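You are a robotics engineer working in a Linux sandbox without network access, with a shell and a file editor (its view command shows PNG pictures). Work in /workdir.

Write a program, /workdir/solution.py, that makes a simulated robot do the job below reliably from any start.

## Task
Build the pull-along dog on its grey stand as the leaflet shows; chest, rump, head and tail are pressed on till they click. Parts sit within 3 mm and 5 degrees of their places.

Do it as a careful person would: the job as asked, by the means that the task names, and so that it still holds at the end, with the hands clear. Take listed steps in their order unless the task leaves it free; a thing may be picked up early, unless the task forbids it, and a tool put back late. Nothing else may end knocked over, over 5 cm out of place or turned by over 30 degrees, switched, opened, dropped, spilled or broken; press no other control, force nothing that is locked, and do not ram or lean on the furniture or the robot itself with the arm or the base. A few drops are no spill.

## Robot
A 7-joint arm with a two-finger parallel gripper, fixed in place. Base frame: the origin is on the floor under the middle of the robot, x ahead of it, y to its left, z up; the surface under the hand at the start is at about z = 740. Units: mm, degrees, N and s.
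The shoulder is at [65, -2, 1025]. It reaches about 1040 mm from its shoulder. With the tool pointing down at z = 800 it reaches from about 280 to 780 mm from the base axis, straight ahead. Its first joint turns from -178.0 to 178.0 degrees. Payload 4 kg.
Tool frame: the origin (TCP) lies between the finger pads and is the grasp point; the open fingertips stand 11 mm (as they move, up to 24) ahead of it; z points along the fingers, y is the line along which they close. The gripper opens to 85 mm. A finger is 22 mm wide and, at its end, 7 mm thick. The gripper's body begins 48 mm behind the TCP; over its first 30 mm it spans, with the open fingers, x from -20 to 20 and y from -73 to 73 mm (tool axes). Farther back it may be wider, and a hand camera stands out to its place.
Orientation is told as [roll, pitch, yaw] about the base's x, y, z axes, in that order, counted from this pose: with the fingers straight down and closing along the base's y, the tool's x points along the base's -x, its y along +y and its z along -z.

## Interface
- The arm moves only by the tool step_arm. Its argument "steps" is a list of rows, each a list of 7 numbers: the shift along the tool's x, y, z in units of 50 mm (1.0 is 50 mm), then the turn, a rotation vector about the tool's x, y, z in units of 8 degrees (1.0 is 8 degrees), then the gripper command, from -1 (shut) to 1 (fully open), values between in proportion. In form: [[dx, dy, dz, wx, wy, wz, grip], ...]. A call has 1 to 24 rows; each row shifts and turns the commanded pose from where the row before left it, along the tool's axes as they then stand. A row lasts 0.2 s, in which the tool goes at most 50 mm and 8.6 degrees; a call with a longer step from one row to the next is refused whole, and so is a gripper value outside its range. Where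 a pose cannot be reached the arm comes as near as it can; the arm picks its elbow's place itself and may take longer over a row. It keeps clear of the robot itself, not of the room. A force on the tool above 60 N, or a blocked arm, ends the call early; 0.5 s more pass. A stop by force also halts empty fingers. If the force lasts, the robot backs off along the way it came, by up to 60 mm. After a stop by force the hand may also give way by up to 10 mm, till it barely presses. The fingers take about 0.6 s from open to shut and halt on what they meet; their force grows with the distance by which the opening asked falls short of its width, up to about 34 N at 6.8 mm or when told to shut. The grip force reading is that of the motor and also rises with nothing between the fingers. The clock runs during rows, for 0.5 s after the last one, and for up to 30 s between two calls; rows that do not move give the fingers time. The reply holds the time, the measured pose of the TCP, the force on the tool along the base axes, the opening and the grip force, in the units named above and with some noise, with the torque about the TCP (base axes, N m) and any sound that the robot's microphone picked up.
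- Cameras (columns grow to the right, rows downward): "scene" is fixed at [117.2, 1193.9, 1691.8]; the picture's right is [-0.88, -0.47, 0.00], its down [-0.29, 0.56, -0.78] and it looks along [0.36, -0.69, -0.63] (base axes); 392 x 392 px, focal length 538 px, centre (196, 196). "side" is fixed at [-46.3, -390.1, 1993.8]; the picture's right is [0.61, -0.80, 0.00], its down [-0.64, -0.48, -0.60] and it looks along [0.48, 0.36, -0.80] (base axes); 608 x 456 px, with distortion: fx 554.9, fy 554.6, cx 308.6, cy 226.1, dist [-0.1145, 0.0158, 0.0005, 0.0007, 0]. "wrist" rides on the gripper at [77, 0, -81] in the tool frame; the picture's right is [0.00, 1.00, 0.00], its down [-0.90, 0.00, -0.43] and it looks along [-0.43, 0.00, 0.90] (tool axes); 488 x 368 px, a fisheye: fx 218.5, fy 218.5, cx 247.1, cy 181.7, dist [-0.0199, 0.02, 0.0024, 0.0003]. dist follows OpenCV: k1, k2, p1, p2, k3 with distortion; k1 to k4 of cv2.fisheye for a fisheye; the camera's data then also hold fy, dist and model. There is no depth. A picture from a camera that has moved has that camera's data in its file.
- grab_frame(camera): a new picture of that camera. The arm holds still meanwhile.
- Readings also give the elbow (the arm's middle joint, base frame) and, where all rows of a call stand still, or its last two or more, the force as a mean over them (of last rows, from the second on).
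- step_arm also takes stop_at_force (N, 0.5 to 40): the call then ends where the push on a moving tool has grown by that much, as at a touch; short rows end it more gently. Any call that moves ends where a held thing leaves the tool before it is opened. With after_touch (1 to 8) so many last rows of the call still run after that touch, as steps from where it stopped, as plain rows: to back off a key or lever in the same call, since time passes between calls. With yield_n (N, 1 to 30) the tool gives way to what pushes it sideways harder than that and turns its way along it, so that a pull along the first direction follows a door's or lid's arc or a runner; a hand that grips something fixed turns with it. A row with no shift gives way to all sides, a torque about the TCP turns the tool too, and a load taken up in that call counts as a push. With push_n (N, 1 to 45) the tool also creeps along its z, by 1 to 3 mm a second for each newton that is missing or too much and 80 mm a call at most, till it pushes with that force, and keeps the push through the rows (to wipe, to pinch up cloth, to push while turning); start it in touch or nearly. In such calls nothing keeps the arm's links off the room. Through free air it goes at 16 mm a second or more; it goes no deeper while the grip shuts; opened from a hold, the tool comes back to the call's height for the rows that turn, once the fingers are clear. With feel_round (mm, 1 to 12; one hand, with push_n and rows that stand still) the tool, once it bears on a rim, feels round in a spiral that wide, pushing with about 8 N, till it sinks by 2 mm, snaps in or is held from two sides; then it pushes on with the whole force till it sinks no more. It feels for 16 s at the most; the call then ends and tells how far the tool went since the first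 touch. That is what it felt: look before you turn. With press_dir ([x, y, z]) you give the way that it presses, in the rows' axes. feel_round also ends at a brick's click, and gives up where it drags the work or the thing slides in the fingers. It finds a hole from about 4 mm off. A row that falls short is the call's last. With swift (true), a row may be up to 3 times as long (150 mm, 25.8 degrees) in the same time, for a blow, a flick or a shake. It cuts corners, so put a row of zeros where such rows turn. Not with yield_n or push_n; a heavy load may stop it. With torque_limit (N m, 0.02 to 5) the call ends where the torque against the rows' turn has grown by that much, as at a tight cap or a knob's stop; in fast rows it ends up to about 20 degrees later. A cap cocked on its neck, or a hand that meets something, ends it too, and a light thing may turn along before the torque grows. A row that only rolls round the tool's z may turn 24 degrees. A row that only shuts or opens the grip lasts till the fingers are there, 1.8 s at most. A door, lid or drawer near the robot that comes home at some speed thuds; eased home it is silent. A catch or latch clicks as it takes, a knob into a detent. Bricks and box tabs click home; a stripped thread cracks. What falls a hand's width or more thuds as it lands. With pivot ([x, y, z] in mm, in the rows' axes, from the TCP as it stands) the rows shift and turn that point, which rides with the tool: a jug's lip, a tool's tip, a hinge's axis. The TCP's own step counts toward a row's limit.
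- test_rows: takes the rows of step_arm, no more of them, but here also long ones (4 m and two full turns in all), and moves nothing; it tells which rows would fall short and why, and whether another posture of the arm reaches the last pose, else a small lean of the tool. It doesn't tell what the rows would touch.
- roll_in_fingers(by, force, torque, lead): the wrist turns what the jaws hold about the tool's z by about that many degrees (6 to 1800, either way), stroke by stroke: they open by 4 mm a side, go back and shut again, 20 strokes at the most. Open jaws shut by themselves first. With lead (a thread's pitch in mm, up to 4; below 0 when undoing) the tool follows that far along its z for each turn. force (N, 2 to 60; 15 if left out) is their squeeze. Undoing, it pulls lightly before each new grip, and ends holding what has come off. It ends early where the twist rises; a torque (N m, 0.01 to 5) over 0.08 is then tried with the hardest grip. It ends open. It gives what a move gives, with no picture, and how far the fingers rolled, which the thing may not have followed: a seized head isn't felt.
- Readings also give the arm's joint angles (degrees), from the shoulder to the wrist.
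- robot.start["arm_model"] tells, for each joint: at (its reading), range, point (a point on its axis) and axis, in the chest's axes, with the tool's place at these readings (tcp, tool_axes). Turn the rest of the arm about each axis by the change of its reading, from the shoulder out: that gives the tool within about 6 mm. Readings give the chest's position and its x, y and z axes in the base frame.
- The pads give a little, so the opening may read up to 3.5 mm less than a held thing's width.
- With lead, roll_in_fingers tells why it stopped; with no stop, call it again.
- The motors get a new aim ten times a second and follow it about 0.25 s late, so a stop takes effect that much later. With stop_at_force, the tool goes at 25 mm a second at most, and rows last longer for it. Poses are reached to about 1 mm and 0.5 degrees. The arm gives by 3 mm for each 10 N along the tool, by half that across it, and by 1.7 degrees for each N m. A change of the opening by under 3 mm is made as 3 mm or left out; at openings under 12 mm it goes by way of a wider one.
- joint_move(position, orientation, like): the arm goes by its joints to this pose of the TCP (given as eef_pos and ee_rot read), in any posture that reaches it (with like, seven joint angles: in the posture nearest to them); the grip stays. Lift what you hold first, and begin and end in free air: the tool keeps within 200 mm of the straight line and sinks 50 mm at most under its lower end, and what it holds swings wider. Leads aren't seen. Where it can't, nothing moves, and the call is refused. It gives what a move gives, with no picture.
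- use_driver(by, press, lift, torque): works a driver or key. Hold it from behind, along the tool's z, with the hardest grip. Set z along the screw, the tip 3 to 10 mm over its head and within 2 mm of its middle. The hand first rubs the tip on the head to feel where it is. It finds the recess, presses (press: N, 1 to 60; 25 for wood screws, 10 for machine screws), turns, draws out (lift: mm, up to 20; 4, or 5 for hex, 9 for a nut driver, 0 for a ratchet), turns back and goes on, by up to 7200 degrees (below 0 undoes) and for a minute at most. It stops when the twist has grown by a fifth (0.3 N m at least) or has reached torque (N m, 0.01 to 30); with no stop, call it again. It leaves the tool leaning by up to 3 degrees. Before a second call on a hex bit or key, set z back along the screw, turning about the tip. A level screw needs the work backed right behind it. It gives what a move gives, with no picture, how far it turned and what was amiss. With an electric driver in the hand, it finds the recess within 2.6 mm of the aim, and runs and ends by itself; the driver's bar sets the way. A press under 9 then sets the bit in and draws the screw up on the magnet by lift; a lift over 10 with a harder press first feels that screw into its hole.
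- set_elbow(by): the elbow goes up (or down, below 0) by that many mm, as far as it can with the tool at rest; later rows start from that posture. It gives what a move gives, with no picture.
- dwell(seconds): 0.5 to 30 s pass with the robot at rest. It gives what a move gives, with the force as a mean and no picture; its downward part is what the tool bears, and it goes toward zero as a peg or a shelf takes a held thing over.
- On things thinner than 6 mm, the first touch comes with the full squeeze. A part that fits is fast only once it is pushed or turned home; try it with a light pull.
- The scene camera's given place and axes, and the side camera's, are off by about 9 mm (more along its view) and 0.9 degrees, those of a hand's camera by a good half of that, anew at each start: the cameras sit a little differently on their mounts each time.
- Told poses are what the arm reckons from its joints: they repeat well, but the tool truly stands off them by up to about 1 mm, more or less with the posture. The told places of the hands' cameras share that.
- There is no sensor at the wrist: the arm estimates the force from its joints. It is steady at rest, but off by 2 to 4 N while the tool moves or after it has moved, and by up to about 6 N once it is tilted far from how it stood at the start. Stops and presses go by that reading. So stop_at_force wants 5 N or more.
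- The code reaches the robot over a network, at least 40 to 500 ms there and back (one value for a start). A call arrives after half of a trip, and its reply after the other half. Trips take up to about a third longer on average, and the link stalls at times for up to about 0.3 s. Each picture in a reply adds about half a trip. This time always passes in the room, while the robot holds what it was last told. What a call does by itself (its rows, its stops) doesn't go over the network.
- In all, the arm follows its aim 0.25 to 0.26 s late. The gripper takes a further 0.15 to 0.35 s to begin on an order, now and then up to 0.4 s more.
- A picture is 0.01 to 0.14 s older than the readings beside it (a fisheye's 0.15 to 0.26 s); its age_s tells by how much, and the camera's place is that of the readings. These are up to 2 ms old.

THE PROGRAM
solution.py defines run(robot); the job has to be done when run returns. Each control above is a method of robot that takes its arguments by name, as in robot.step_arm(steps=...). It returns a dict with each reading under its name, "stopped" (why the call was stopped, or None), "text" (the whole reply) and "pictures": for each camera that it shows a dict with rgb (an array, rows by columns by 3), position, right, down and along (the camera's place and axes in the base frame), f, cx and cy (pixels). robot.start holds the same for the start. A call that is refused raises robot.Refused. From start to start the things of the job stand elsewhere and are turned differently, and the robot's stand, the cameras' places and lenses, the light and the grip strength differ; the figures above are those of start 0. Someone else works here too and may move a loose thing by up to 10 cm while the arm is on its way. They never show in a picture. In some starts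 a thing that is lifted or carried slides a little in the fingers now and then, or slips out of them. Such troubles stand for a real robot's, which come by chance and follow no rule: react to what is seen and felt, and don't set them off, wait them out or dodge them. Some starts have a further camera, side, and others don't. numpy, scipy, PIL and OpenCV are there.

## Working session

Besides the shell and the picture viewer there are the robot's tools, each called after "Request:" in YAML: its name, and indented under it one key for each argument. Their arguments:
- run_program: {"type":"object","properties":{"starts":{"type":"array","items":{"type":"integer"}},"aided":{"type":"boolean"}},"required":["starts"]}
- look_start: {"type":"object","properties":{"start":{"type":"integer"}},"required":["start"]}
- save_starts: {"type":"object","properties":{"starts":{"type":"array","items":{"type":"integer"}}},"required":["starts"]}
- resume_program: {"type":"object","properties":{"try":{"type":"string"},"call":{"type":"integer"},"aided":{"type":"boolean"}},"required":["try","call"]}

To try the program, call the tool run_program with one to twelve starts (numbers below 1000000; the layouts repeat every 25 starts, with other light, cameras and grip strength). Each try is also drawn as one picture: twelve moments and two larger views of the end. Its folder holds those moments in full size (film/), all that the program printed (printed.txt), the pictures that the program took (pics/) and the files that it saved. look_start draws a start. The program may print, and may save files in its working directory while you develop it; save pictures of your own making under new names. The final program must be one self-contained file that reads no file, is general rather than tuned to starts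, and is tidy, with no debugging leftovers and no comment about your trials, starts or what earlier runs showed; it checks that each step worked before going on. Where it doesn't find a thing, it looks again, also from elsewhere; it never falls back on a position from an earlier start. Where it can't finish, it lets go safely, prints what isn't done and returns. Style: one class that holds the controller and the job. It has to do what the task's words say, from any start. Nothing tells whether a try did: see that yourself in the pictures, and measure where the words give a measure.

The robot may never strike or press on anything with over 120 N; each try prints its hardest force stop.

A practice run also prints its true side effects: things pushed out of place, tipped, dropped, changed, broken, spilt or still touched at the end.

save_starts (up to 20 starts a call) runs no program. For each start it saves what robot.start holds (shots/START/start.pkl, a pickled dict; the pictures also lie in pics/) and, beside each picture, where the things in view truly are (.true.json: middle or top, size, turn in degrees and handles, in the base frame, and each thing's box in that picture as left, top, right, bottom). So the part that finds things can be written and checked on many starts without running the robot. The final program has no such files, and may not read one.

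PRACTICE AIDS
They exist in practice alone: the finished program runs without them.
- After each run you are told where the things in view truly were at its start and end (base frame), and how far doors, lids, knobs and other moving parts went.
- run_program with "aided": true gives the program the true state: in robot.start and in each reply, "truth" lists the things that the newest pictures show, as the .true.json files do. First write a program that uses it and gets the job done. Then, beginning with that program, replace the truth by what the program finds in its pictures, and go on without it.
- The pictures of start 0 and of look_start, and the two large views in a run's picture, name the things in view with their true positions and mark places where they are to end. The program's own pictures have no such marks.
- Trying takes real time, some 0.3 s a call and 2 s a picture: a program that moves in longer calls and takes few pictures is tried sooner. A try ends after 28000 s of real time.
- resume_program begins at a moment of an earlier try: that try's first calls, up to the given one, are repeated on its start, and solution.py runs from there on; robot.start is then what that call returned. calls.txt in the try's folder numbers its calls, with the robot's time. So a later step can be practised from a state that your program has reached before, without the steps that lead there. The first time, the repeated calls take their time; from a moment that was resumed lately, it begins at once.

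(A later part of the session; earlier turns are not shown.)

```bash
cd /workdir && cat src/a_head.py src/b_models.py src/c_camera.py src/e_vision.py
```

```text
"""Builds the pull-along dog on its stand.

Every part has a model made of convex solids. The wrist camera finds the parts by matching these
models to its pictures, a planner chooses grasps (and regrasps on the table, where a part lies the
wrong way or far out), and each part is measured again in the fingers before it is put in place.
Units are mm, degrees and N; a pose is a 4 x 4 matrix, in the base frame unless told otherwise.
"""
import itertools
from functools import lru_cache
from types import SimpleNamespace

import cv2
import numpy as np
from scipy.spatial import ConvexHull
from scipy.spatial.transform import Rotation

TABLE_Z = 740.0
X, Y, Z = np.eye(3)
DOWN = np.diag([-1.0, 1.0, -1.0])  # the tool's axes at roll = pitch = yaw = 0


# ---------------------------------------------------------------- poses

def pose(place=(0, 0, 0), turn=(0, 0, 0)):
    """The pose at a place, turned by a rotation vector in degrees or by a matrix."""
    T = np.eye(4)
    turn = np.asarray(turn, float)
    T[:3, :3] = turn if turn.ndim == 2 else Rotation.from_rotvec(turn, degrees=True).as_matrix()
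    T[:3, 3] = place
    return T


def inverse(T):
    return pose(-T[:3, :3].T @ T[:3, 3], T[:3, :3].T)


def apply(T, points):
    return np.asarray(points, float) @ T[:3, :3].T + T[:3, 3]


def shifted(T, by):
    return pose(by) @ T


def turn_of(R):
    """The rotation vector of a matrix or pose, in degrees."""
    return Rotation.from_matrix(R[:3, :3]).as_rotvec(degrees=True)


def unit(v):
    v = np.asarray(v, float)
    return v / (np.linalg.norm(v, axis=-1, keepdims=True) + 1e-12)


def angle(a, b):
    return np.degrees(np.arccos(np.clip(np.sum(unit(a) * unit(b), axis=-1), -1, 1)))


def heading(degrees):
    return np.array([np.cos(np.radians(degrees)), np.sin(np.radians(degrees)), 0.0])


def bearing(v):
    return float(np.degrees(np.arctan2(v[1], v[0])))


def swing(a, b):
    """The least turn that takes direction a to direction b, as a pose."""
    axis = np.cross(unit(a), unit(b))
    if np.linalg.norm(axis) < 1e-6:
        axis = np.cross(a, Y if abs(unit(a)[1]) < 0.9 else X)
    return pose(turn=unit(axis) * angle(a, b))


def upright_tool(place, yaw):
    return pose(place, yaw * Z) @ pose(turn=DOWN)


# ---------------------------------------------------------------- models

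TABLE, ORANGE, RED, BLUE, WOOD, BROWN, GREY, BLACK, PAPER, SHADE = range(10)


def box(x, y, z):
    return np.array(list(itertools.product(x, y, z)), float)


def lathe(profile, axis=2, centre=(0, 0, 0), sides=24):
    """The points of a round body from (position along the axis, radius) pairs."""
    a = np.arange(sides) * 2 * np.pi / sides
    rings = [np.c_[r * np.cos(a), r * np.sin(a), np.full(sides, h)] for h, r in profile]
    return np.roll(np.vstack(rings), axis + 1, axis=1) + centre


def solid(colour, points, facing=None):
    """A convex solid with samples along its edges. With `facing` it is a flat mark on a face."""
    hull = ConvexHull(points)
    samples = []
    for i, (corners, neighbours) in enumerate(zip(hull.simplices, hull.neighbors)):
        for k, j in enumerate(neighbours):
            n1, n2 = hull.equations[i, :3], hull.equations[j, :3]
            a, b = points[np.delete(corners, k)]
            length = np.linalg.norm(b - a)
            if j > i and n1 @ n2 < 0.9999 and length > 0.5:
                count = int(np.ceil(length / (2.5 if length < 250 else 8)))
                samples += [np.r_[a + (b - a) * (s + 0.5) / count, (b - a) / length, n1, n2]
                            for s in range(count)]
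    corners = points[hull.vertices]
    middle = (corners.min(0) + corners.max(0)) / 2
    return SimpleNamespace(colour=colour, corners=corners, facing=facing, middle=middle,
                           radius=np.linalg.norm(corners - middle, axis=1).max(),
                           planes=np.unique(hull.equations.round(4), axis=0),
                           edges=np.array(samples).reshape(-1, 4, 3))


def spot(centre, facing, radius, colour=SHADE):
    """A round hole or painted spot."""
    axis = int(np.argmax(np.abs(facing)))
    return solid(colour, lathe([(-0.1, radius), (0.1, radius)], axis, centre, 12), facing)


def body_block(end, radius):
    """The block of chest or rump, with one upper edge rounded."""
    a = np.radians(np.linspace(0, 90, 7))
    side = np.r_[[(-47, 0), (-47, 44), (47, 0)],
                 np.c_[47 - radius + radius * np.cos(a), 44 - radius + radius * np.sin(a)]]
    return np.array([(end * x, y, z) for x, z in side for y in (-20, 20)])


def build_models():
    """Each thing in its own frame: x toward the dog's nose and z up, as built."""
    both = (-1, 1)
    ball = lathe([(5 * np.sin(a), max(5 * np.cos(a), 0.01)) for a in np.radians(range(-90, 91, 30))],
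                 sides=12)
    skull = (box((-17, 17), (-15, 15), (5, 37))[:, None] + ball).reshape(-1, 3)
    flap = [(9, 8), (13, -22), (8, -33), (0, -36)]
    return {
        "stand": [solid(GREY, box((-60, 60), (-45, 45), (0, 4))),
                  solid(GREY, box((-96, 96), (-17.5, 17.5), (0, 30)))]
        + [solid(GREY, box((96 * s, 100 * s), (-14, 14), (0, 37))) for s in both]
        + [solid(GREY, box((-15, 15), (21 * s, 25 * s), (4, 40))) for s in both],
        "block": [solid(WOOD, box((-75, 75), (-20, 20), (0, 50)))],
        "chassis": [solid(WOOD, box((-95, 95), (-20, 20), (0, 18))),
                    solid(RED, lathe([(95, 3), (103, 3)], 0, (0, 0, 9), 12)),
                    solid(RED, lathe([(102, 3.5), (104, 6), (110, 6), (113, 3.5)], 0, (0, 0, 9), 12))]
        + [solid(WOOD, lathe([(18, 4), (30, 4)], 2, (x, 0, 0), 12)) for x in (83, 33, -17, -83)]
        + [solid(SHADE, box((60 * s - 4.5, 60 * s + 4.5), (-19.5, 19.5), (17.9, 18.1)), Z) for s in both],
        "wheels": [solid(WOOD, lathe([(-24, 4), (24, 4)], 1, sides=12))]
        + [solid(RED, lathe([(23 * s, 20), (25 * s, 22), (32 * s, 22), (34 * s, 20)], 1)) for s in both]
        + [solid(WOOD, lathe([(34 * s, 8), (35 * s, 7)], 1, sides=12), s * Y) for s in both],
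        "chest": [solid(ORANGE, body_block(1, 12)), solid(WOOD, box((13, 27), (-7, 7), (44, 70)))]
        + [spot((x, 0, 0), -Z, 4.3) for x in (35, -15)],
        "rump": [solid(ORANGE, body_block(-1, 20)), spot((-18, 0, 44), Z, 4.3)]
        + [spot((x, 0, 0), -Z, 4.3) for x in (31, -35)]
        + [spot((0, -20, 20), -Y, 13), spot((25, -20, 27), -Y, 7),
           spot((10, 20, 22), Y, 13), spot((-15, 20, 28), Y, 7)],
        "collar": [solid(BLUE, lathe([(0, 18), (1, 19), (9, 19), (10, 18)]))]
        + [spot((0, 0, 5 + 5 * s), s * Z, 11) for s in both],
        "head": [solid(ORANGE, skull),
                 solid(ORANGE, lathe([(21, 14.5), (53, 10), (56, 7)], 0, (0, 0, 16), 16)),
                 solid(BLACK, lathe([(56, 4), (59, 6), (64.5, 3)], 0, (0, 0, 16), 12)),
                 solid(SHADE, box((-7.3, 7.3), (-7.3, 7.3), (-0.1, 0.1)), -Z)]
        + [spot((-4.5, 10.5 * s, 42), Z, 3.25) for s in both]
        + [spot((13.5, 20 * s, 30), s * Y, 2.5) for s in both],
        "ear": [solid(BROWN, box((-9, 9), (-6.5, 10.5), (0, 8))),
                solid(BROWN, np.array([(s * x, y, z) for x, z in flap for s in both for y in (10.5, 15.5)])),
                solid(WOOD, lathe([(-11, 2.8), (0, 2.8)], sides=12))],
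        "tail": [solid(WOOD, lathe([(-12, 4), (0, 4)], sides=12)),
                 solid(BROWN, lathe([(0, 7), (6, 7), (9, 4.5)], sides=16)),
                 solid(BROWN, lathe([(9, 4.5), (38, 3.5)], sides=12)),
                 solid(BROWN, lathe([(38, 6), (41, 9), (51, 9), (54, 6)], sides=16))],
    }


MODELS = build_models()


def tip_ahead(gap):
    """How far the fingertips stand ahead of the TCP at this opening."""
    return np.sqrt(57.5 ** 2 - (gap / 2 - 5.7) ** 2) - 33.0


@lru_cache(maxsize=None)
def hand_model(gap):
    """The hand in the tool frame at this opening; the two pads come first."""
    y, z = gap / 2, tip_ahead(gap)
    pads, rest = [], []
    for s in (-1, 1):
        def slab(half, outline):
            return solid(BLACK, np.array([(x, s * a, b) for a, b in outline for x in (-half, half)]))
        pads.append(slab(11, [(y, z), (y + 7, z), (y, z - 37.5), (y + 7, z - 37.5)]))
        rest += [slab(8, [(y + 7, z - 3), (y + 10, z - 6), (y + 15, z - 36), (y + 7, z - 38)]),
                 slab(14, [(y + 2, z - 38), (y + 16, z - 35), (y + 31, z - 47), (y + 30, z - 57), (y + 2, z - 50)]),
                 slab(19.5, [(y + 2, z - 41), (y + 12, z - 41), (y + 14, z - 50), (20, -80), (7, -76)]),
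                 slab(12, [(y + 19, z - 46), (y + 31, z - 46), (68, -75), (66, -92), (30, -90), (50, -68)])]
    rest.append(solid(BLACK, np.r_[box((-20, 20), (-30, 30), (-62, -62)), box((-37, 37), (-42, 42), (-78, -150))]))
    return pads + rest


def thing(kind, T, model=None):
    """Something in the room. A held thing's pose, like the hand's, is in the tool frame."""
    return SimpleNamespace(kind=kind, pose=T, model=model or MODELS[kind], held=False)


def cast(origin, rays, model):
    """Where each ray from the origin first enters the model: (distance, colour)."""
    nearest, colour = np.full(len(rays), np.inf), np.full(len(rays), TABLE)
    for s in model:
        to = s.middle - origin
        near = np.flatnonzero(to @ to - np.maximum(rays @ to, 0) ** 2 < s.radius ** 2)
        if len(near):
            rate = rays[near] @ s.planes[:, :3].T
            at = -(s.planes[:, :3] @ origin + s.planes[:, 3]) / np.where(rate == 0, 1e-12, rate)
            enter = np.where(rate < 0, at, 0).max(1)
            hit = (enter < np.where(rate >= 0, at, np.inf).min(1)) & (enter < nearest[near])
            nearest[near[hit]], colour[near[hit]] = enter[hit], s.colour
    return nearest, colour


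def distance_to(model, points):
    """A lower bound of each point's distance from the model, below 0 inside."""
    least = np.full(len(points), 40.0)
    for s in model:
        if s.facing is None:
            near = np.linalg.norm(points - s.middle, axis=1) < s.radius + 40
            if near.any():
                least[near] = np.minimum(least[near], (points[near] @ s.planes[:, :3].T + s.planes[:, 3]).max(1))
    return least


def corners_of(model):
    return np.vstack([s.corners for s in model if s.facing is None])


def middle_of(item):
    corners = corners_of(item.model)
    return apply(item.pose, (corners.min(0) + corners.max(0)) / 2)


# ---------------------------------------------------------------- pictures

# How each colour looks beside the table's: mean and spread of (red-green, green-blue, log brightness).
LOOKS = {
    TABLE: ((0.0, 0.0, -0.15), (0.012, 0.022, 0.3)),
    ORANGE: ((0.19, 0.105, -0.65), (0.04, 0.04, 0.35)),
    RED: ((0.42, -0.04, -0.75), (0.09, 0.035, 0.35)),
    BLUE: ((-0.15, -0.28, -0.6), (0.05, 0.08, 0.4)),
    WOOD: ((0.06, 0.05, -0.3), (0.02, 0.035, 0.3)),
    BROWN: ((0.04, -0.025, -1.15), (0.025, 0.03, 0.35)),
    GREY: ((-0.02, -0.06, -0.8), (0.013, 0.022, 0.35)),
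    BLACK: ((0.0, -0.02, -1.7), (0.03, 0.035, 0.35)),
    PAPER: ((-0.008, -0.04, -0.05), (0.008, 0.012, 0.25)),
}


def to_pixels(lens, points):
    """Pixels of points that are given in the fisheye camera's own frame."""
    r = np.hypot(points[..., 0], points[..., 1]) + 1e-9
    t = np.arctan2(r, points[..., 2])
    k = lens["dist"]
    scale = t * (1 + t ** 2 * (k[0] + t ** 2 * (k[1] + t ** 2 * (k[2] + t ** 2 * k[3])))) / r
    return points[..., :2] * scale[..., None] * (lens["f"], lens["fy"]) + (lens["cx"], lens["cy"])


def to_rays(lens, pixels):
    xy = (pixels - (lens["cx"], lens["cy"])) / (lens["f"], lens["fy"])
    d = np.linalg.norm(xy, axis=-1) + 1e-9
    t, k = d, lens["dist"]
    for _ in range(6):
        t = d / (1 + t ** 2 * (k[0] + t ** 2 * (k[1] + t ** 2 * (k[2] + t ** 2 * k[3]))))
    return np.concatenate([xy * (np.sin(t) / d)[..., None], np.cos(t)[..., None]], axis=-1)


def sample(image, pixels):
    """The image at a two-dimensional array of pixel positions, interpolated."""
    pixels = pixels.astype(np.float32)
    return cv2.remap(image, pixels[..., 0], pixels[..., 1], cv2.INTER_LINEAR)


def colour_shares(balanced):
    """For each pixel of a white-balanced picture, how likely each colour is."""
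    soft = cv2.GaussianBlur(balanced, (0, 0), 0.7)
    r, g, b = np.moveaxis(soft, -1, 0)
    total = r + g + b + 0.03
    look = np.stack([(r - g) / total, (g - b) / total, np.log(total / 3)], axis=-1)
    shares = []
    for colour in sorted(LOOKS):
        mean, spread = np.float32(LOOKS[colour])
        shares.append((1 + (((look - mean) / spread) ** 2).sum(-1) / 6) ** -4.5 / spread.prod())
    shares = np.array(shares) / np.sum(shares, axis=0)
    shade = np.clip((-0.55 - look[..., 2]) / 0.7, 0, 1)
    return np.concatenate([shares, shade[None]]).astype(np.float32)


    # ------------------------------------------------------------ fitting models to pictures

    def make_view(self, picture, tool, gap):
        """A wrist picture, balanced on the table's colour, with what is needed to measure in it."""
        hand = thing("hand", np.eye(4), hand_model(round(gap * 4) / 4))
        hand.held = True
        axes = np.array([picture["right"], picture["down"], picture["along"]], float).T
        told = pose(picture["position"], Rotation.from_matrix(axes).as_matrix())
        view = SimpleNamespace(lens=picture, told=told, tool=tool, hand=hand)
        rgb = picture["rgb"].astype(np.float32)
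        rows, columns = rgb.shape[:2]
        pixels = np.stack(np.meshgrid(np.arange(columns), np.arange(rows)), axis=-1).astype(float)
        view.lit = (np.linalg.norm(pixels - (picture["cx"], picture["cy"]), axis=-1) < 232).astype(np.float32)
        view.lit[:3] = view.lit[-3:] = 0
        some = pixels[::6, ::6][view.lit[::6, ::6] > 0]
        camera = self.camera(view)
        rays = to_rays(picture, some) @ camera[:3, :3].T
        reach = (TABLE_Z - camera[2, 3]) / np.minimum(rays[:, 2], -1e-3)
        x, y, _ = (camera[:3, 3] + rays * reach[:, None]).T
        bare = np.isinf(self.trace(view, rays, self.things() + [hand])[0])
        bare &= (x > 300) & (x < 900) & (np.abs(y) < 560)
        colours = rgb[some[:, 1].astype(int), some[:, 0].astype(int)]
        colours = colours[bare] if bare.sum() > 50 else colours
        bright = colours[colours.sum(1) >= np.percentile(colours.sum(1), 40)]
        view.image = rgb / np.maximum(np.median(bright, axis=0), 1).astype(np.float32)
        view.shares = colour_shares(view.image)
        return view

    def camera(self, view):
        return view.told @ self.mount

    @staticmethod
    def placed(item, view):
        return view.tool @ item.pose if item.held else item.pose

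    def trace(self, view, rays, scene):
        """What rays from the camera meet first: (distance, colour)."""
        origin = self.camera(view)[:3, 3]
        nearest, colour = np.full(len(rays), np.inf), np.full(len(rays), TABLE)
        for item in scene:
            back = inverse(self.placed(item, view))
            far, met = cast(apply(back, origin), rays @ back[:3, :3].T, item.model)
            colour = np.where(far < nearest, met, colour)
            nearest = np.minimum(far, nearest)
        return nearest, colour

    def outline(self, view, item, scene):
        """The points of a thing's outline that show in a view, with the colours on either side."""
        camera, T = self.camera(view), self.placed(item, view)
        back = inverse(camera)
        eye = apply(inverse(T), camera[:3, 3])
        rims, inner = [], []
        for s in item.model[:2] if item.kind == "hand" else item.model:
            facing = np.einsum("nki,ni->nk", s.edges[:, 2:], eye - s.edges[:, 0])
            if s.facing is None or s.facing @ unit(eye - s.middle) > 0.3:
                rims.append(s.edges[facing[:, 0] * facing[:, 1] < 0])
                inner += [s.colour] * len(rims[-1])
        rims, inner = np.concatenate(rims), np.array(inner)
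        points = apply(T, rims[:, 0])
        far = np.linalg.norm(points - camera[:3, 3], axis=1)
        rays = (points - camera[:3, 3]) / far[:, None]
        along = rims[:, 1] @ T[:3, :3].T
        outward = unit(np.cross(along, rays))
        outward *= np.sign(np.sum(outward * ((rims[:, 2] + rims[:, 3]) @ T[:3, :3].T), axis=1))[:, None]
        pixels = to_pixels(view.lens, apply(back, points))
        slope = np.stack([to_pixels(view.lens, apply(back, points + 0.1 * d)) - pixels for d in (X, Y, Z)], -1) * 10
        tangent = unit(np.einsum("nij,nj->ni", slope, along))
        normal = tangent[:, ::-1] * (1, -1)
        normal *= np.sign(np.einsum("ni,nij,nj->n", normal, slope, outward))[:, None]
        beside = [unit(rays + outward * px / view.lens["f"]) for px in (0.0, 2.0, -1.5)]
        depth, colour = (a.reshape(3, -1) for a in self.trace(view, np.vstack(beside), scene))
        shows = (depth[0] > far - 1.0) & (colour[1] != inner) & (colour[2] == inner) & (points[:, 2] > TABLE_Z - 3)
        shows &= (depth[1] > far - 6.0) & (sample(view.lit, pixels[None])[0] > 0.9)
        shows &= ~((colour[1] == SHADE) | ((inner == SHADE) & np.isin(colour[1], (TABLE, GREY, BLACK, BROWN))))
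        return SimpleNamespace(points=points[shows], pixels=pixels[shows], normal=normal[shows],
                               tangent=tangent[shows], inner=inner[shows], outer=colour[1][shows],
                               slope=np.einsum("ni,nij->nj", normal, slope)[shows])

    @staticmethod
    def find_edges(view, line, reach):
        """How many pixels outward of each outline point the picture's edge lies, and how clear it is."""
        steps = np.arange(-2 * np.ceil(reach) - 6, 2 * np.ceil(reach) + 7) / 2
        across = line.pixels[:, None] + steps[:, None] * line.normal[:, None]
        profile = np.mean([sample(view.image, across + t * line.tangent[:, None]) for t in (-1, 0, 1)], axis=0)
        shares = np.array([sample(s, across) for s in view.shares])
        shares[GREY] += 0.5 * shares[BLACK]
        shares[BROWN] += 0.5 * shares[BLACK]
        shares[BLACK] = np.maximum(shares[BLACK], shares[SHADE])
        own = shares[line.inner, np.arange(len(across))]
        step = profile[:, 6:-2] - profile[:, 2:-6]
        strength = np.linalg.norm(step + profile[:, 5:-3] - profile[:, 3:-5], axis=-1) / 2
        change = np.maximum(own[:, :-8], own[:, 1:-7]) - np.minimum(own[:, 8:], own[:, 7:-1])
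        darker = np.clip(step.mean(-1) / 0.12, 0, 1)
        change = np.where((line.inner == SHADE)[:, None], darker, np.clip(change, 0, 1))
        peak = (strength[:, 1:-1] >= strength[:, :-2]) & (strength[:, 1:-1] >= strength[:, 2:])
        clear = (np.minimum(strength / 0.12, 1) * np.sqrt(change))[:, 1:-1] * peak
        steps = steps[5:-5]
        best = np.argmax(clear * np.sqrt(strength[:, 1:-1]) / (1 + (steps / reach) ** 2), axis=1)
        n = np.arange(len(best))
        a, b, c = (strength[n, best + k] for k in range(3))
        return steps[best] + 0.25 * np.clip((a - c) / np.minimum(a - 2 * b + c, -1e-6), -1, 1), clear[n, best]

    def fit(self, views, groups, reaches=(6, 4, 2.5, 1.5, 1.5), mount=None):
        """Moves things so that their outlines lie on the edges in the views.

        A group is (things, spread): the things move as one body, and the spread tells how far
        off they may be (three shifts, three turns; in the tool's axes where they are held).
        With `mount`, such a spread for the camera on its mount, the camera is fitted too.
        Gives for each group the share of its outline that was found.
        """
        moving = [item for items, _ in groups for item in items]
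        scene = moving + [item for item in self.things() if not any(item is m for m in moving)]
        spread = np.r_[np.concatenate([s for _, s in groups]), mount if mount is not None else np.full(6, 1e-4)]
        moved, found = np.zeros(len(spread)), None
        for reach in reaches:
            centres = [middle_of(items[0]) for items, _ in groups]
            rows, offsets, weights, owners, colours = [], [], [], [], []
            for view in views:
                eye = self.camera(view)
                seen = [(g, item) for g, (items, _) in enumerate(groups) for item in items]
                for g, item in seen + ([(-1, view.hand)] if mount is not None else []):
                    line = self.outline(view, item, scene + [view.hand])
                    if len(line.points) == 0:
                        continue
                    offset, clear = self.find_edges(view, line, reach)
                    row = np.zeros((len(offset), len(spread)))
                    if g >= 0:
                        frame = view.tool if item.held else np.eye(4)
                        arm = line.points - apply(frame, centres[g])
                        row[:, 6 * g:6 * g + 3] = line.slope @ frame[:3, :3]
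                        row[:, 6 * g + 3:6 * g + 6] = np.radians(np.cross(arm, line.slope) @ frame[:3, :3])
                    row[:, -6:-3] = -line.slope @ eye[:3, :3]
                    row[:, -3:] = -np.radians(np.cross(line.points - eye[:3, 3], line.slope) @ eye[:3, :3])
                    rows.append(row), offsets.append(offset), weights.append(clear)
                    owners.append(np.full(len(offset), g)), colours.append(line.inner)
            if not rows:
                return [0.0] * len(groups)
            rows, offsets, weights, owners, colours = map(np.concatenate, (rows, offsets, weights, owners, colours))
            step, prior = np.zeros(len(spread)), spread ** -2.0
            for scale in (reach, reach / 2, reach / 3, reach / 3):
                w = weights / (1 + ((offsets - rows @ step) / scale) ** 2) ** 2 / max(scale, 0.7) ** 2
                step = np.linalg.solve(rows.T @ (rows * w[:, None]) + np.diag(prior),
                                       rows.T @ (w * offsets) - prior * moved)
            moved += step
            for (items, _), centre, s in zip(groups, centres, step.reshape(-1, 6)):
                for item in items:
                    item.pose = pose(centre + s[:3], s[3:]) @ shifted(item.pose, -centre)
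            if mount is not None:
                self.mount = self.mount @ pose(step[-6:-3], step[-3:])
            found = np.minimum(weights * 2, 1) * np.exp(-((offsets - rows @ step) / 1.2) ** 2)
        shares = []
        for g in range(len(groups)):
            mine = owners == g
            parts = [found[mine & (colours == c)] for c in np.unique(colours[mine])]
            worth = [np.sqrt(len(p)) for p in parts]
            shares.append(float(np.average([p.mean() for p in parts], weights=worth)) if mine.sum() > 12 else 0.0)
        return shares
```

```bash
cd /workdir && cat dev/off.py dev/pfit.py dev/t1.py dev/cik.py dev/base.py dev/cam.py solution.py
```

```text
import sys; sys.path.insert(0,'/workdir/dev')
import pickle, time
from cam import load, sheet, view as vview, cal9
import cam as CAM
exec(open('/workdir/src/a_head.py').read()+open('/workdir/src/b_models.py').read()+open('/workdir/src/c_camera.py').read())
np.set_printoptions(precision=2,suppress=True,linewidth=160)
import os
exec('class V:\n    def things(self): return self.all\n'+''.join(open('/workdir/src/'+f).read() for f in ('e_vision.py','f_find.py') if os.path.exists('/workdir/src/'+f)))
def mk(v,c): return v.make_view(c,pose(c['tcp'],c['R']),c['gap'])
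def overlay(v,view,items,width=None,n=400,res=False):
    c=dict(view.lens);cam=v.camera(view);c['position']=cam[:3,3];c['right'],c['down'],c['along']=cam[:3,:3].T
    L=[v.outline(view,it,[o for o in v.things() if not any(o is i for i in items)]+list(items)+[view.hand]) for it in items]
    px=np.vstack([l.pixels for l in L])
    if not len(px): return np.zeros((n,n,3),np.uint8)
    m=(px.min(0)+px.max(0))/2;w=width or (px.max(0)-px.min(0)).max()+14;s=n/w
    M=np.array([[s,0,n/2-s*m[0]],[0,s,n/2-s*m[1]]])
    im=cv2.warpAffine((255*np.clip(view.image*0.8,0,1)**0.8).astype(np.uint8),M,(n,n),flags=cv2.INTER_CUBIC)
    for l in L:
        if not len(l.pixels): continue
        o,cl=v.find_edges(view,l,2.)
        for p,oo,k in zip(l.pixels,o,cl):
            q=M@np.r_[p,1];cv2.circle(im,(int(q[0]*16),int(q[1]*16)),18,(0,255,0) if abs(oo)<.5 and k>.3 else (255,0,255) if k<=.3 else (255,255,0) if oo>0 else (0,200,255),-1,cv2.LINE_AA,4)
    return im
def truth_pose(t):
    k={'toy chassis':'chassis','pair of toy wheels':'wheels','toy collar':'collar','toy ear':'ear','toy dog chest':'chest','spotted toy rump':'rump','toy dog head':'head','toy tail':'tail','peg block':'block'}.get(t['name'])
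    if k is None: return None
    R=pose(turn=(t['yaw']+(0 if k=='wheels' else 180))*Z)
    if k=='chest': R=R@pose(turn=-90*X)
    if k=='ear': R=R@pose(turn=t['tilt']*X)
    it=thing(k,R); it.pose=shifted(R,np.array(t['centre'])-middle_of(it)); return it
FLAT=np.array([10,10,.3,.2,.2,10.]);FREE=np.array([10,10,10,10,10,10.])
exec(open('/workdir/dev/off.py').read())
from scipy.spatial import cKDTree
def pfit(v,sets,build,P0,iters=7,sig=2.0,vs=(.3,.04),ps=FREE):
    """sets: list of (v,item,views)"""
    names=list(P0);x0=np.array([P0[n] for n in names],float);x=x0.copy()
    nv=sum(len(s[2]) for s in sets);N=len(x)+6*len(sets)+6*nv
    acc=np.zeros(N);sp=np.r_[np.full(len(x),sig),np.tile(ps,len(sets)),np.tile([vs[0]]*3+[vs[1]]*3,nv)]
    for k in range(iters):
        base=build(SimpleNamespace(**dict(zip(names,x))));pert=[build(SimpleNamespace(**dict(zip(names,x+0.3*np.eye(len(x))[j])))) for j in range(len(x))]
        A=[];B=[];W=[];vi=0
        for si,(v,it,views) in enumerate(sets):
          sc=v.all if any(it is o for o in v.all) else v.all+[it]
          for w in views:
            it.model=base;scene=sc+([w.hand] if not it.held else []);L=v.outline(w,it,scene)
            if len(L.points)==0: vi+=1; continue
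            o,cl=v.find_edges(w,L,3 if k<2 else 1.5)
            J=np.zeros((len(o),N))
            for j in range(len(x)):
                it.model=pert[j];M=v.outline(w,it,scene)
                d,n=cKDTree(np.c_[M.pixels,4*M.normal]).query(np.c_[L.pixels,4*L.normal])
                dd=((M.pixels[n]-L.pixels)*(L.normal+M.normal[n])/2).sum(1)/0.3
                J[:,j]=np.where((d<4)&(np.abs(dd)<4),dd,0)
            it.model=base;c=middle_of(it);eye=v.camera(w);a=len(x)+6*si;b=len(x)+6*len(sets)+6*vi;vi+=1
            if not it.held:
              J[:,a:a+3]=L.slope;J[:,a+3:a+6]=np.radians(np.cross(L.points-c,L.slope))
            J[:,b:b+3]=-L.slope@eye[:3,:3];J[:,b+3:b+6]=-np.radians(np.cross(L.points-eye[:3,3],L.slope)@eye[:3,:3])
            A.append(J);B.append(o);W.append(cl)
        A,B,W=map(np.concatenate,(A,B,W));s=np.zeros(N)
        for sc in (1.5,1,.7,.7):
            w=W/(1+((B-A@s)/sc)**2)**2/0.7**2
            H=A.T@(A*w[:,None])+np.diag(sp**-2.);s=np.linalg.solve(H,A.T@(w*B)-acc/sp**2)
        acc+=s;x+=s[:len(x)];vi=0
        for si,(v,it,views) in enumerate(sets):
            c=middle_of(it);a=len(x)+6*si
            if not it.held: it.pose=pose(c+s[a:a+3],s[a+3:a+6])@shifted(it.pose,-c)
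            for w in views:
                b=len(x)+6*len(sets)+6*vi;vi+=1;w.told=w.told@pose(s[b:b+3],s[b+3:b+6])
    sd=np.sqrt(np.diag(np.linalg.inv(H)))
    for _,it,_ in sets: it.model=build(SimpleNamespace(**dict(zip(names,x))))
    print(sets[0][1].kind,' '.join(f'{n}={a:.2f}({b:.1f})' for n,a,b in zip(names,x,sd)),'res',np.median(np.abs(B-A@s)).round(2),sets[0][1].pose[:3,3])
both=(-1,1)
def stand(p): return [solid(GREY, box((-p.bx, p.bx), (-p.by, p.by), (0, p.bz))),solid(GREY, box((-p.l, p.l), (-p.w, p.w), (0, p.h)))]+[solid(GREY, np.r_[box((p.l*s, p.l2*s), (-p.lw, p.lw), (0, p.h)),box((p.l3*s-2*s,p.l3*s),(-p.lw,p.lw),(p.lh,p.lh))]) for s in both]+[solid(GREY, box((-p.tx, p.tx), (21*s, p.ty*s), (4, p.th))) for s in both]
def chassis(p): return [solid(WOOD, box((-p.l, p.l), (-p.w, p.w), (0, p.h))),solid(RED, lathe([(95, p.r1), (104, p.r1)], 0, (0, 0, p.kz), 12)),solid(RED, lathe([(p.k0, 3.), (p.k0+2, p.r2), (p.k1-2, p.r2), (p.k1, 3.)], 0, (0, 0, p.kz), 12))]+[solid(WOOD, lathe([(18, 4), (p.ph, 4)], 2, (x, 0, 0), 12)) for x in (83, 33, -17, -83)]+[solid(SHADE, box((p.sx*s-p.sw,p.sx*s+p.sw), (-19.5, 19.5), (p.h-.1, p.h+.1)), Z) for s in both]
def wheels(p): return [solid(WOOD, lathe([(-24, p.a), (24, p.a)], 1, sides=12))]+[solid(RED, lathe([(p.i*s, p.r-p.c), ((p.i+p.c)*s, p.r), ((p.o-p.c)*s, p.r), (p.o*s, p.r-p.c)], 1)) for s in both]
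def collar(p): return [solid(BLUE, lathe([(0, p.r-p.c), (p.c, p.r), (p.h-p.c, p.r), (p.h, p.r-p.c)]))]+[spot((0,0,p.h),Z,p.i)]
def head(p):
    ball=lathe([(p.r*np.sin(a), max(p.r*np.cos(a), 0.01)) for a in np.radians(range(-90, 91, 30))],sides=12)
    sk=(box((-p.l+p.r,p.l-p.r), (-p.w+p.r, p.w-p.r), (p.r, p.h-p.r))[:, None] + ball).reshape(-1, 3)
    return [solid(ORANGE, sk),solid(ORANGE, lathe([(21, p.s0), (p.sl-3, p.s1), (p.sl, p.s1-3)], 0, (0, 0, p.sz), 16)),solid(BLACK, lathe([(p.sl, 4), (59, p.nr), (p.nl, 3)], 0, (0, 0, p.nz), 12))]+[spot((p.hx, p.hy*s, p.h), Z, p.hr) for s in both]+[spot((p.ex, p.w*s, p.ez), s*Y, 2.5) for s in both]
def blk(p,end):
    a=np.radians(np.linspace(0,90,7));side=np.r_[[(-p.l,0),(-p.l,p.h),(p.l,0)],np.c_[p.l-p.r+p.r*np.cos(a),p.h-p.r+p.r*np.sin(a)]]
    return np.array([(end*x,y,z) for x,z in side for y in (-p.w,p.w)])
def chest(p): return [solid(ORANGE,blk(p,1)),solid(WOOD,box((p.nx-p.nw,p.nx+p.nw),(-p.nw,p.nw),(44,p.nh)))]+[spot((x,0,0),-Z,4.3) for x in (p.h1,p.h2)]
def rump(p): return [solid(ORANGE,blk(p,-1)),spot((p.hx,0,p.h),Z,p.hr),spot((p.ax,-20,p.az),-Y,p.ar),spot((p.bx,-20,p.bz),-Y,p.br)]
def tail(p): return [solid(BROWN, lathe([(0, p.r0), (p.h0, p.r0), (p.h0+1, 4.5)], sides=16)),solid(BROWN, lathe([(p.h0, p.r1), (p.h1, p.r2)], sides=12)),solid(BROWN, lathe([(p.h1, p.r3-p.c), (p.h1+p.c, p.r3), (p.h2-p.c, p.r3), (p.h2, p.r3-p.c)], sides=16))]
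def ear(p):
    flap=[(p.w0,p.h),(p.w1,p.z1),(p.w2,p.z2),(p.w3,p.z3)]
    return [solid(BROWN, box((-p.tw, p.tw), (p.ti, p.fi), (0, p.h))),solid(BROWN, np.array([(s*x, y, z) for x, z in flap for s in both for y in (p.fi, 15.5)])),solid(WOOD, lathe([(p.pz, p.pr), (0, p.pr)],2,(0,p.py,0), sides=12))]
D=dict(stand=(stand,dict(bx=60,by=45,bz=4,l=96,w=17.5,h=30,l2=100,l3=102,lw=14,lh=37,tx=15,ty=25,th=40)),chassis=(chassis,dict(l=95,w=20,h=18,r1=3,r2=6,kz=10,k0=103,k1=113,ph=30,sx=60,sw=4.5)),wheels=(wheels,dict(a=4,i=24,o=34,r=22,c=2)),collar=(collar,dict(r=19,c=1,h=10,i=11)),
 head=(head,dict(r=5,l=22,w=20,h=42,s0=14.5,s1=10,sl=56,sz=16,nz=16,nr=6,nl=64.5,hx=-4.5,hy=10.5,hr=3.25,ex=13.5,ez=30)),chest=(chest,dict(l=47,w=20,h=44,r=12,nx=20,nw=7,nh=70,h1=35,h2=-15)),rump=(rump,dict(l=47,w=20,h=44,r=20,hx=-18,hr=4.3,ax=0,az=20,ar=13,bx=25,bz=27,br=7)),
 tail=(tail,dict(r0=7,h0=7,r1=4.5,r2=3.5,h1=38,r3=9,c=3,h2=54)),ear=(ear,dict(w0=9,h=8,w1=13,z1=-22,w2=8,z2=-33,w3=1,z3=-36,tw=9,ti=-6.5,fi=10.5,pz=-11,pr=2.8,py=0)))
if __name__=='__main__':
  S=cal9(); v=V(); v.mount=np.eye(4)
  T=eval(open('/workdir/runs/004_start9/printed.txt').readline())
  v.all=[x for x in map(truth_pose,T) if x]+[thing('stand',pose((599,95,740),90*Z))]
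  ims=[]
  for tag,k,idx in (('stand',11,(1,5)),('chassis',0,(7,)),('wheel',2,(13,)),('collar',3,(19,)),('head',8,(25,)),('chest',6,(31,35)),('rump',7,(37,)),('tail',9,(43,)),('ear',5,(48,53))):
    W={i:mk(v,c) for i,c in enumerate(S) if c['tag']==tag and i not in(12,18,4,10,16,22,28,34,46,52)}
    it=v.all[k];v.fit(list(W.values()),[([it],FREE)])
    pfit(v,[(v,it,list(W.values()))],*D[it.kind],ps=np.array([5,5,.3,.3,.3,5]) if tag!='ear' else FREE)
    ims+=[overlay(v,W[i],[it],n=400) for i in idx]
  sheet(ims,4)
exec(open('/workdir/dev/off.py').read())
S=cal9(); v=V(); v.mount=np.eye(4)
T=eval(open('/workdir/runs/004_start9/printed.txt').readline())
v.all=[x for x in map(truth_pose,T) if x]+[thing('stand',pose((599,95,740),90*Z))]
ims=[]
for tag,k,idx in (('stand',11,(0,1,2,5)),('chassis',0,(7,8,11)),('wheel',2,(13,14,17)),('collar',3,(19,23)),('head',8,(24,25,26,29)),('chest',6,(31,32,35)),('rump',7,(37,38,41)),('tail',9,(43,47)),('ear',5,(48,49,50,53))):
    if tag not in sys.argv: continue
    W={i:mk(v,c) for i,c in enumerate(S) if c['tag']==tag and i not in(12,18,4,10,16,22,28,34,46,52)}
    it=v.all[k];t=time.time();q=v.fit(list(W.values()),[([it],FREE)]);print(tag,q,middle_of(it),Rotation.from_matrix(it.pose[:3,:3]).as_euler('xyz',degrees=True),it.pose[:3,3],time.time()-t)
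    ims+=[overlay(v,W[i],[it],n=440) for i in idx]
sheet(ims,4)
def cik(p,R,psi=0):
    S=np.array([60,0,1024.8]);a,b=420.8,314.3
    W=p-309.5*R[:,2]-S;d=np.linalg.norm(W);u=W/d
    if d>a+b: return None
    j4=np.pi-np.arccos((a*a+b*b-d*d)/(2*a*b));al=np.arccos((a*a+d*d-b*b)/(2*a*d))
    s=np.cross([0,0,1],u);s/=np.linalg.norm(s);up=np.cross(u,s);psi=np.radians(psi)
    E=a*(np.cos(al)*u+np.sin(al)*(np.cos(psi)*up+np.sin(psi)*s))
    j1=np.arctan2(E[1],E[0]);j2=np.arccos(E[2]/a)
    R2=Rot.from_euler('ZY',[j1,j2]).as_matrix();f=R2.T@(W-E);j3=-np.arctan2(f[1],f[0])
    M=(R2@Rot.from_euler('ZY',[-j3,j4]).as_matrix()).T@R@np.diag([-1,-1,1.])
    return np.degrees([j1,j2,j3,j4,-np.arctan2(M[1,2],M[0,2]),np.arccos(M[2,2]),-np.arctan2(M[2,1],-M[2,0])])
def best(p,R):
    for psi in (0,15,-15,30,-30,45,-45):
        q=cik(np.array(p,float),R,psi)
        if q is not None and abs(q[6])<160 and 12<q[5]<112 and 10<q[3]<140: return q
def jm(a,p,R):
    q=best(p,R)
    if q is None: print('no ik',p); return False
    e=Rot.from_matrix(R@R0).as_euler('xyz',degrees=True)
    try: o=a.take(a.r.joint_move(position=list(map(float,p)),orientation=list(map(float,e)),like=list(map(float,q))))
    except a.r.Refused as x: print('refused',x); return False
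    print('jm',np.round(p),o['t'],np.round(q),np.round(o['joint angles']),o['stopped']); return True
import numpy as np, cv2, pickle, time
from scipy.spatial.transform import Rotation as Rot
R0=np.diag([-1.,1.,-1.])
def ori(roll=0,pitch=0,yaw=0):
    return Rot.from_euler('xyz',[roll,pitch,yaw],degrees=True).as_matrix()@R0
class Arm:
    def __init__(s,robot):
        s.r=robot; s.grip=1.0; s.take(robot.start); s.n=0; s.shots=[]
    def take(s,o):
        s.o=o
        if 'eef_pos' in o:
            s.p=np.array(o['eef_pos'],float); s.R=ori(*o['ee_rot'])
        return o
    def rows(s,p,R,v=45.,w=8.):
        p=np.array(p,float)
        rv=Rot.from_matrix(s.R.T@R).as_rotvec()
        n=int(max(1,np.ceil(np.linalg.norm(p-s.p)/v),np.ceil(np.degrees(np.linalg.norm(rv))/w)))
        out=[];Rc=s.R.copy();dR=Rot.from_rotvec(rv/n).as_matrix()
        for i in range(n):
            out.append([*map(float,Rc.T@(p-s.p)/n/50),*map(float,np.degrees(rv)/n/8),s.grip]);Rc=Rc@dR
        return out
    def go(s,p,R=None,v=45.,w=8.,**k):
        R=s.R if R is None else R
        while True:
            rows=s.rows(p,R,v,w)
            o=s.take(s.r.step_arm(steps=rows[:24],**k))
            if len(rows)<=24 or o['stopped']: break
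        print('go',np.round(p,1),'->',s.p,o['ee_rot'],'F',o['force'],'gap',o['finger_gap'],o['stopped'],np.round(o['joint angles']))
        return o
    def shot(s,tag,cam='wrist'):
        o=s.r.grab_frame(camera=cam)
        p=dict(o['pictures'][cam]); p.update(tag=tag,tcp=s.p.copy(),R=s.R.copy(),truth=o.get('truth'),gap=s.o['finger_gap'])
        s.shots.append(p); pickle.dump(s.shots,open('shots.pkl','wb'))
        return o
import numpy as np,cv2,pickle
def axes(c): return np.array([c['right'],c['down'],c['along']],float)
def proj(c,P):
    P=np.asarray(P,float); X=(P-c['position'])@axes(c).T
    if c.get('model')=='fisheye':
        r=np.hypot(X[...,0],X[...,1])+1e-9; th=np.arctan2(r,X[...,2]); k=c['dist']
        d=th*(1+k[0]*th**2+k[1]*th**4+k[2]*th**6+k[3]*th**8)
        return np.stack([c['f']*d*X[...,0]/r+c['cx'],c['fy']*d*X[...,1]/r+c['cy']],-1)
    x=X[...,0]/X[...,2];y=X[...,1]/X[...,2]
    if 'dist' in c:
        k=c['dist'];r2=x*x+y*y;g=1+k[0]*r2+k[1]*r2*r2
        x,y=x*g+2*k[2]*x*y+k[3]*(r2+2*x*x),y*g+k[2]*(r2+2*y*y)+2*k[3]*x*y
    return np.stack([c['f']*x+c['cx'],c.get('fy',c['f'])*y+c['cy']],-1)
def ray(c,uv):
    uv=np.asarray(uv,float); x=(uv[...,0]-c['cx'])/c['f'];y=(uv[...,1]-c['cy'])/c['fy']
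    d=np.hypot(x,y)+1e-9; th=d.copy();k=c['dist']
    for _ in range(20): th=d/(1+k[0]*th**2+k[1]*th**4+k[2]*th**6+k[3]*th**8)
    return np.stack([np.sin(th)*x/d,np.sin(th)*y/d,np.cos(th)],-1)@axes(c)
def plane(c,o,u,v,w,h,s):
    a=(np.arange(int(w*s))+.5)/s-w/2;b=(np.arange(int(h*s))+.5)/s-h/2
    P=np.array(o,float)+a[None,:,None]*np.array(u,float)+b[:,None,None]*np.array(v,float)
    q=proj(c,P).astype(np.float32)
    return cv2.remap(c['rgb'],q[...,0],q[...,1],cv2.INTER_CUBIC)
def view(c,target,width,n=400,up=(0,0,1)):
    d=np.array(target,float)-c['position'];d/=np.linalg.norm(d)
    u=np.cross(d,up)
    if np.linalg.norm(u)<0.15: u=np.cross(d,[1,0,0])
    u/=np.linalg.norm(u);v=np.cross(d,u)
    return plane(c,target,u,v,width,width,n/width)
def load(r): return pickle.load(open(r+'/shots.pkl','rb'))
def sheet(ims,nc,f='/workdir/dev/m.png'):
    ims=list(ims)
    while len(ims)%nc: ims.append(ims[0]*0)
    cv2.imwrite(f,np.vstack([np.hstack(ims[i:i+nc]) for i in range(0,len(ims),nc)])[...,::-1])
from scipy.spatial.transform import Rotation as Rot
def cal9():
    S=load('/workdir/runs/006_start9'); x=np.load('/workdir/dev/ba9.npy'); e=x[6:].reshape(-1,6)
    for c,ei in zip(S,e):
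        A=axes(c).T; c['position']=c['position']+A@x[:3]+ei[:3]
        A=Rot.from_rotvec(ei[3:]/57.3).as_matrix()@A@Rot.from_rotvec(x[3:6]/57.3).as_matrix()
        c['right'],c['down'],c['along']=A.T
    return S
def grid(im,w,h,s,step=10):
    im=im.copy()
    for a in range(-200,201,step):
        x=int((a+w/2)*s);y=int((h/2-a)*s)
        if 0<=x<im.shape[1]:
            im[::4,x]=(0,255,255) if a else (255,0,255); cv2.putText(im,str(a),(x+2,10),0,0.35,(0,0,255),1) if a%20==0 else 0
        if 0<=y<im.shape[0]:
            im[y,::4]=(0,255,255) if a else (255,0,255); cv2.putText(im,str(a),(2,y-2),0,0.35,(0,0,255),1) if a%20==0 else 0
    return im
def tri(S,obs):
    A=0;b=0
    for i,uv in obs:
        d=ray(S[i],np.array(uv,float));M=np.eye(3)-np.outer(d,d);A=A+M;b=b+M@S[i]['position']
    return np.linalg.solve(A,b)
def pl(S,idx,c,u,v,w,h,s):
    return grid(np.mean([plane(S[i],c,u,-np.array(v),w,h,s) for i in idx],0).astype(np.uint8),w,h,s)
def uv(yaw): 
    a=np.radians(yaw); return np.array([np.cos(a),np.sin(a),0]),np.array([-np.sin(a),np.cos(a),0]),np.array([0,0,1.])
import numpy as np, cv2, pickle, time
from scipy.spatial.transform import Rotation as Rot
R0=np.diag([-1.,1.,-1.])
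def ori(roll=0,pitch=0,yaw=0):
    return Rot.from_euler('xyz',[roll,pitch,yaw],degrees=True).as_matrix()@R0
class Arm:
    def __init__(s,robot):
        s.r=robot; s.grip=1.0; s.take(robot.start); s.n=0; s.shots=[]
    def take(s,o):
        s.o=o
        if 'eef_pos' in o:
            s.p=np.array(o['eef_pos'],float); s.R=ori(*o['ee_rot'])
        return o
    def rows(s,p,R,v=45.,w=8.):
        p=np.array(p,float)
        rv=Rot.from_matrix(s.R.T@R).as_rotvec()
        n=int(max(1,np.ceil(np.linalg.norm(p-s.p)/v),np.ceil(np.degrees(np.linalg.norm(rv))/w)))
        out=[];Rc=s.R.copy();dR=Rot.from_rotvec(rv/n).as_matrix()
        for i in range(n):
            out.append([*map(float,Rc.T@(p-s.p)/n/50),*map(float,np.degrees(rv)/n/8),s.grip]);Rc=Rc@dR
        return out
    def go(s,p,R=None,v=45.,w=8.,**k):
        R=s.R if R is None else R
        while True:
            rows=s.rows(p,R,v,w)
            o=s.take(s.r.step_arm(steps=rows[:24],**k))
            if len(rows)<=24 or o['stopped']: break
        print('go',np.round(p,1),'->',s.p,o['ee_rot'],'F',o['force'],'gap',o['finger_gap'],o['stopped'],np.round(o['joint angles']))
        return o
    def shot(s,tag,cam='wrist'):
        o=s.r.grab_frame(camera=cam)
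        p=dict(o['pictures'][cam]); p.update(tag=tag,tcp=s.p.copy(),R=s.R.copy(),truth=o.get('truth'),gap=s.o['finger_gap'])
        s.shots.append(p); pickle.dump(s.shots,open('shots.pkl','wb'))
        return o
def cik(p,R,psi=0):
    S=np.array([60,0,1024.8]);a,b=420.8,314.3
    W=p-309.5*R[:,2]-S;d=np.linalg.norm(W);u=W/d
    if d>a+b: return None
    j4=np.pi-np.arccos((a*a+b*b-d*d)/(2*a*b));al=np.arccos((a*a+d*d-b*b)/(2*a*d))
    s=np.cross([0,0,1],u);s/=np.linalg.norm(s);up=np.cross(u,s);psi=np.radians(psi)
    E=a*(np.cos(al)*u+np.sin(al)*(np.cos(psi)*up+np.sin(psi)*s))
    j1=np.arctan2(E[1],E[0]);j2=np.arccos(E[2]/a)
    R2=Rot.from_euler('ZY',[j1,j2]).as_matrix();f=R2.T@(W-E);j3=-np.arctan2(f[1],f[0])
    M=(R2@Rot.from_euler('ZY',[-j3,j4]).as_matrix()).T@R@np.diag([-1,-1,1.])
    return np.degrees([j1,j2,j3,j4,-np.arctan2(M[1,2],M[0,2]),np.arccos(M[2,2]),-np.arctan2(M[2,1],-M[2,0])])
def best(p,R):
    for psi in (0,15,-15,30,-30,45,-45):
        q=cik(np.array(p,float),R,psi)
        if q is not None and abs(q[6])<160 and 12<q[5]<112 and 10<q[3]<140: return q
def jm(a,p,R):
    q=best(p,R)
    if q is None: print('no ik',p); return False
    e=Rot.from_matrix(R@R0).as_euler('xyz',degrees=True)
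    try: o=a.take(a.r.joint_move(position=list(map(float,p)),orientation=list(map(float,e)),like=list(map(float,q))))
    except a.r.Refused as x: print('refused',x); return False
    print('jm',np.round(p),o['t'],np.round(q),np.round(o['joint angles']),o['stopped']); return True
def run(robot):
    a=Arm(robot)
    T=[]
    for y in (-300,50,400):
        jm(a,[480,y,1020],ori(0,0,180+np.degrees(np.arctan2(y,480))*0.5)); a.take(robot.dwell(seconds=0.5)); o=a.shot('over'); T+=o['truth']
    ears=[t for t in T if t['name']=='toy ear']
    e=max(ears,key=lambda t:abs(t['tilt']-62)-t['centre'][0]/1000); P=np.array(e['centre']);print(e)
    def view(R,off,d,tag):
        look=R@np.array([-np.sin(np.radians(off)),0,np.cos(np.radians(off))])
        tcp=P-look*d-R@np.array([77,0,-81])
        if jm(a,[tcp[0],tcp[1],920],R):
            a.go(tcp,R,stop_at_force=10) if tcp[2]<810 else a.go(tcp,R)
            a.take(robot.dwell(seconds=0.5)); a.shot(tag); a.go([tcp[0],tcp[1],920])
    for yaw,p in ((90,0),(-90,0),(180,0),(90,-25),(-90,-25),(20,-25),(135,-25),(-135,-25)):
        view(ori(0,p,yaw),20,150,'ear')
    if e['tilt']==62:
        for yaw in (-20,5,30): view(ori(0,-42,yaw),23,115,'low')
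```

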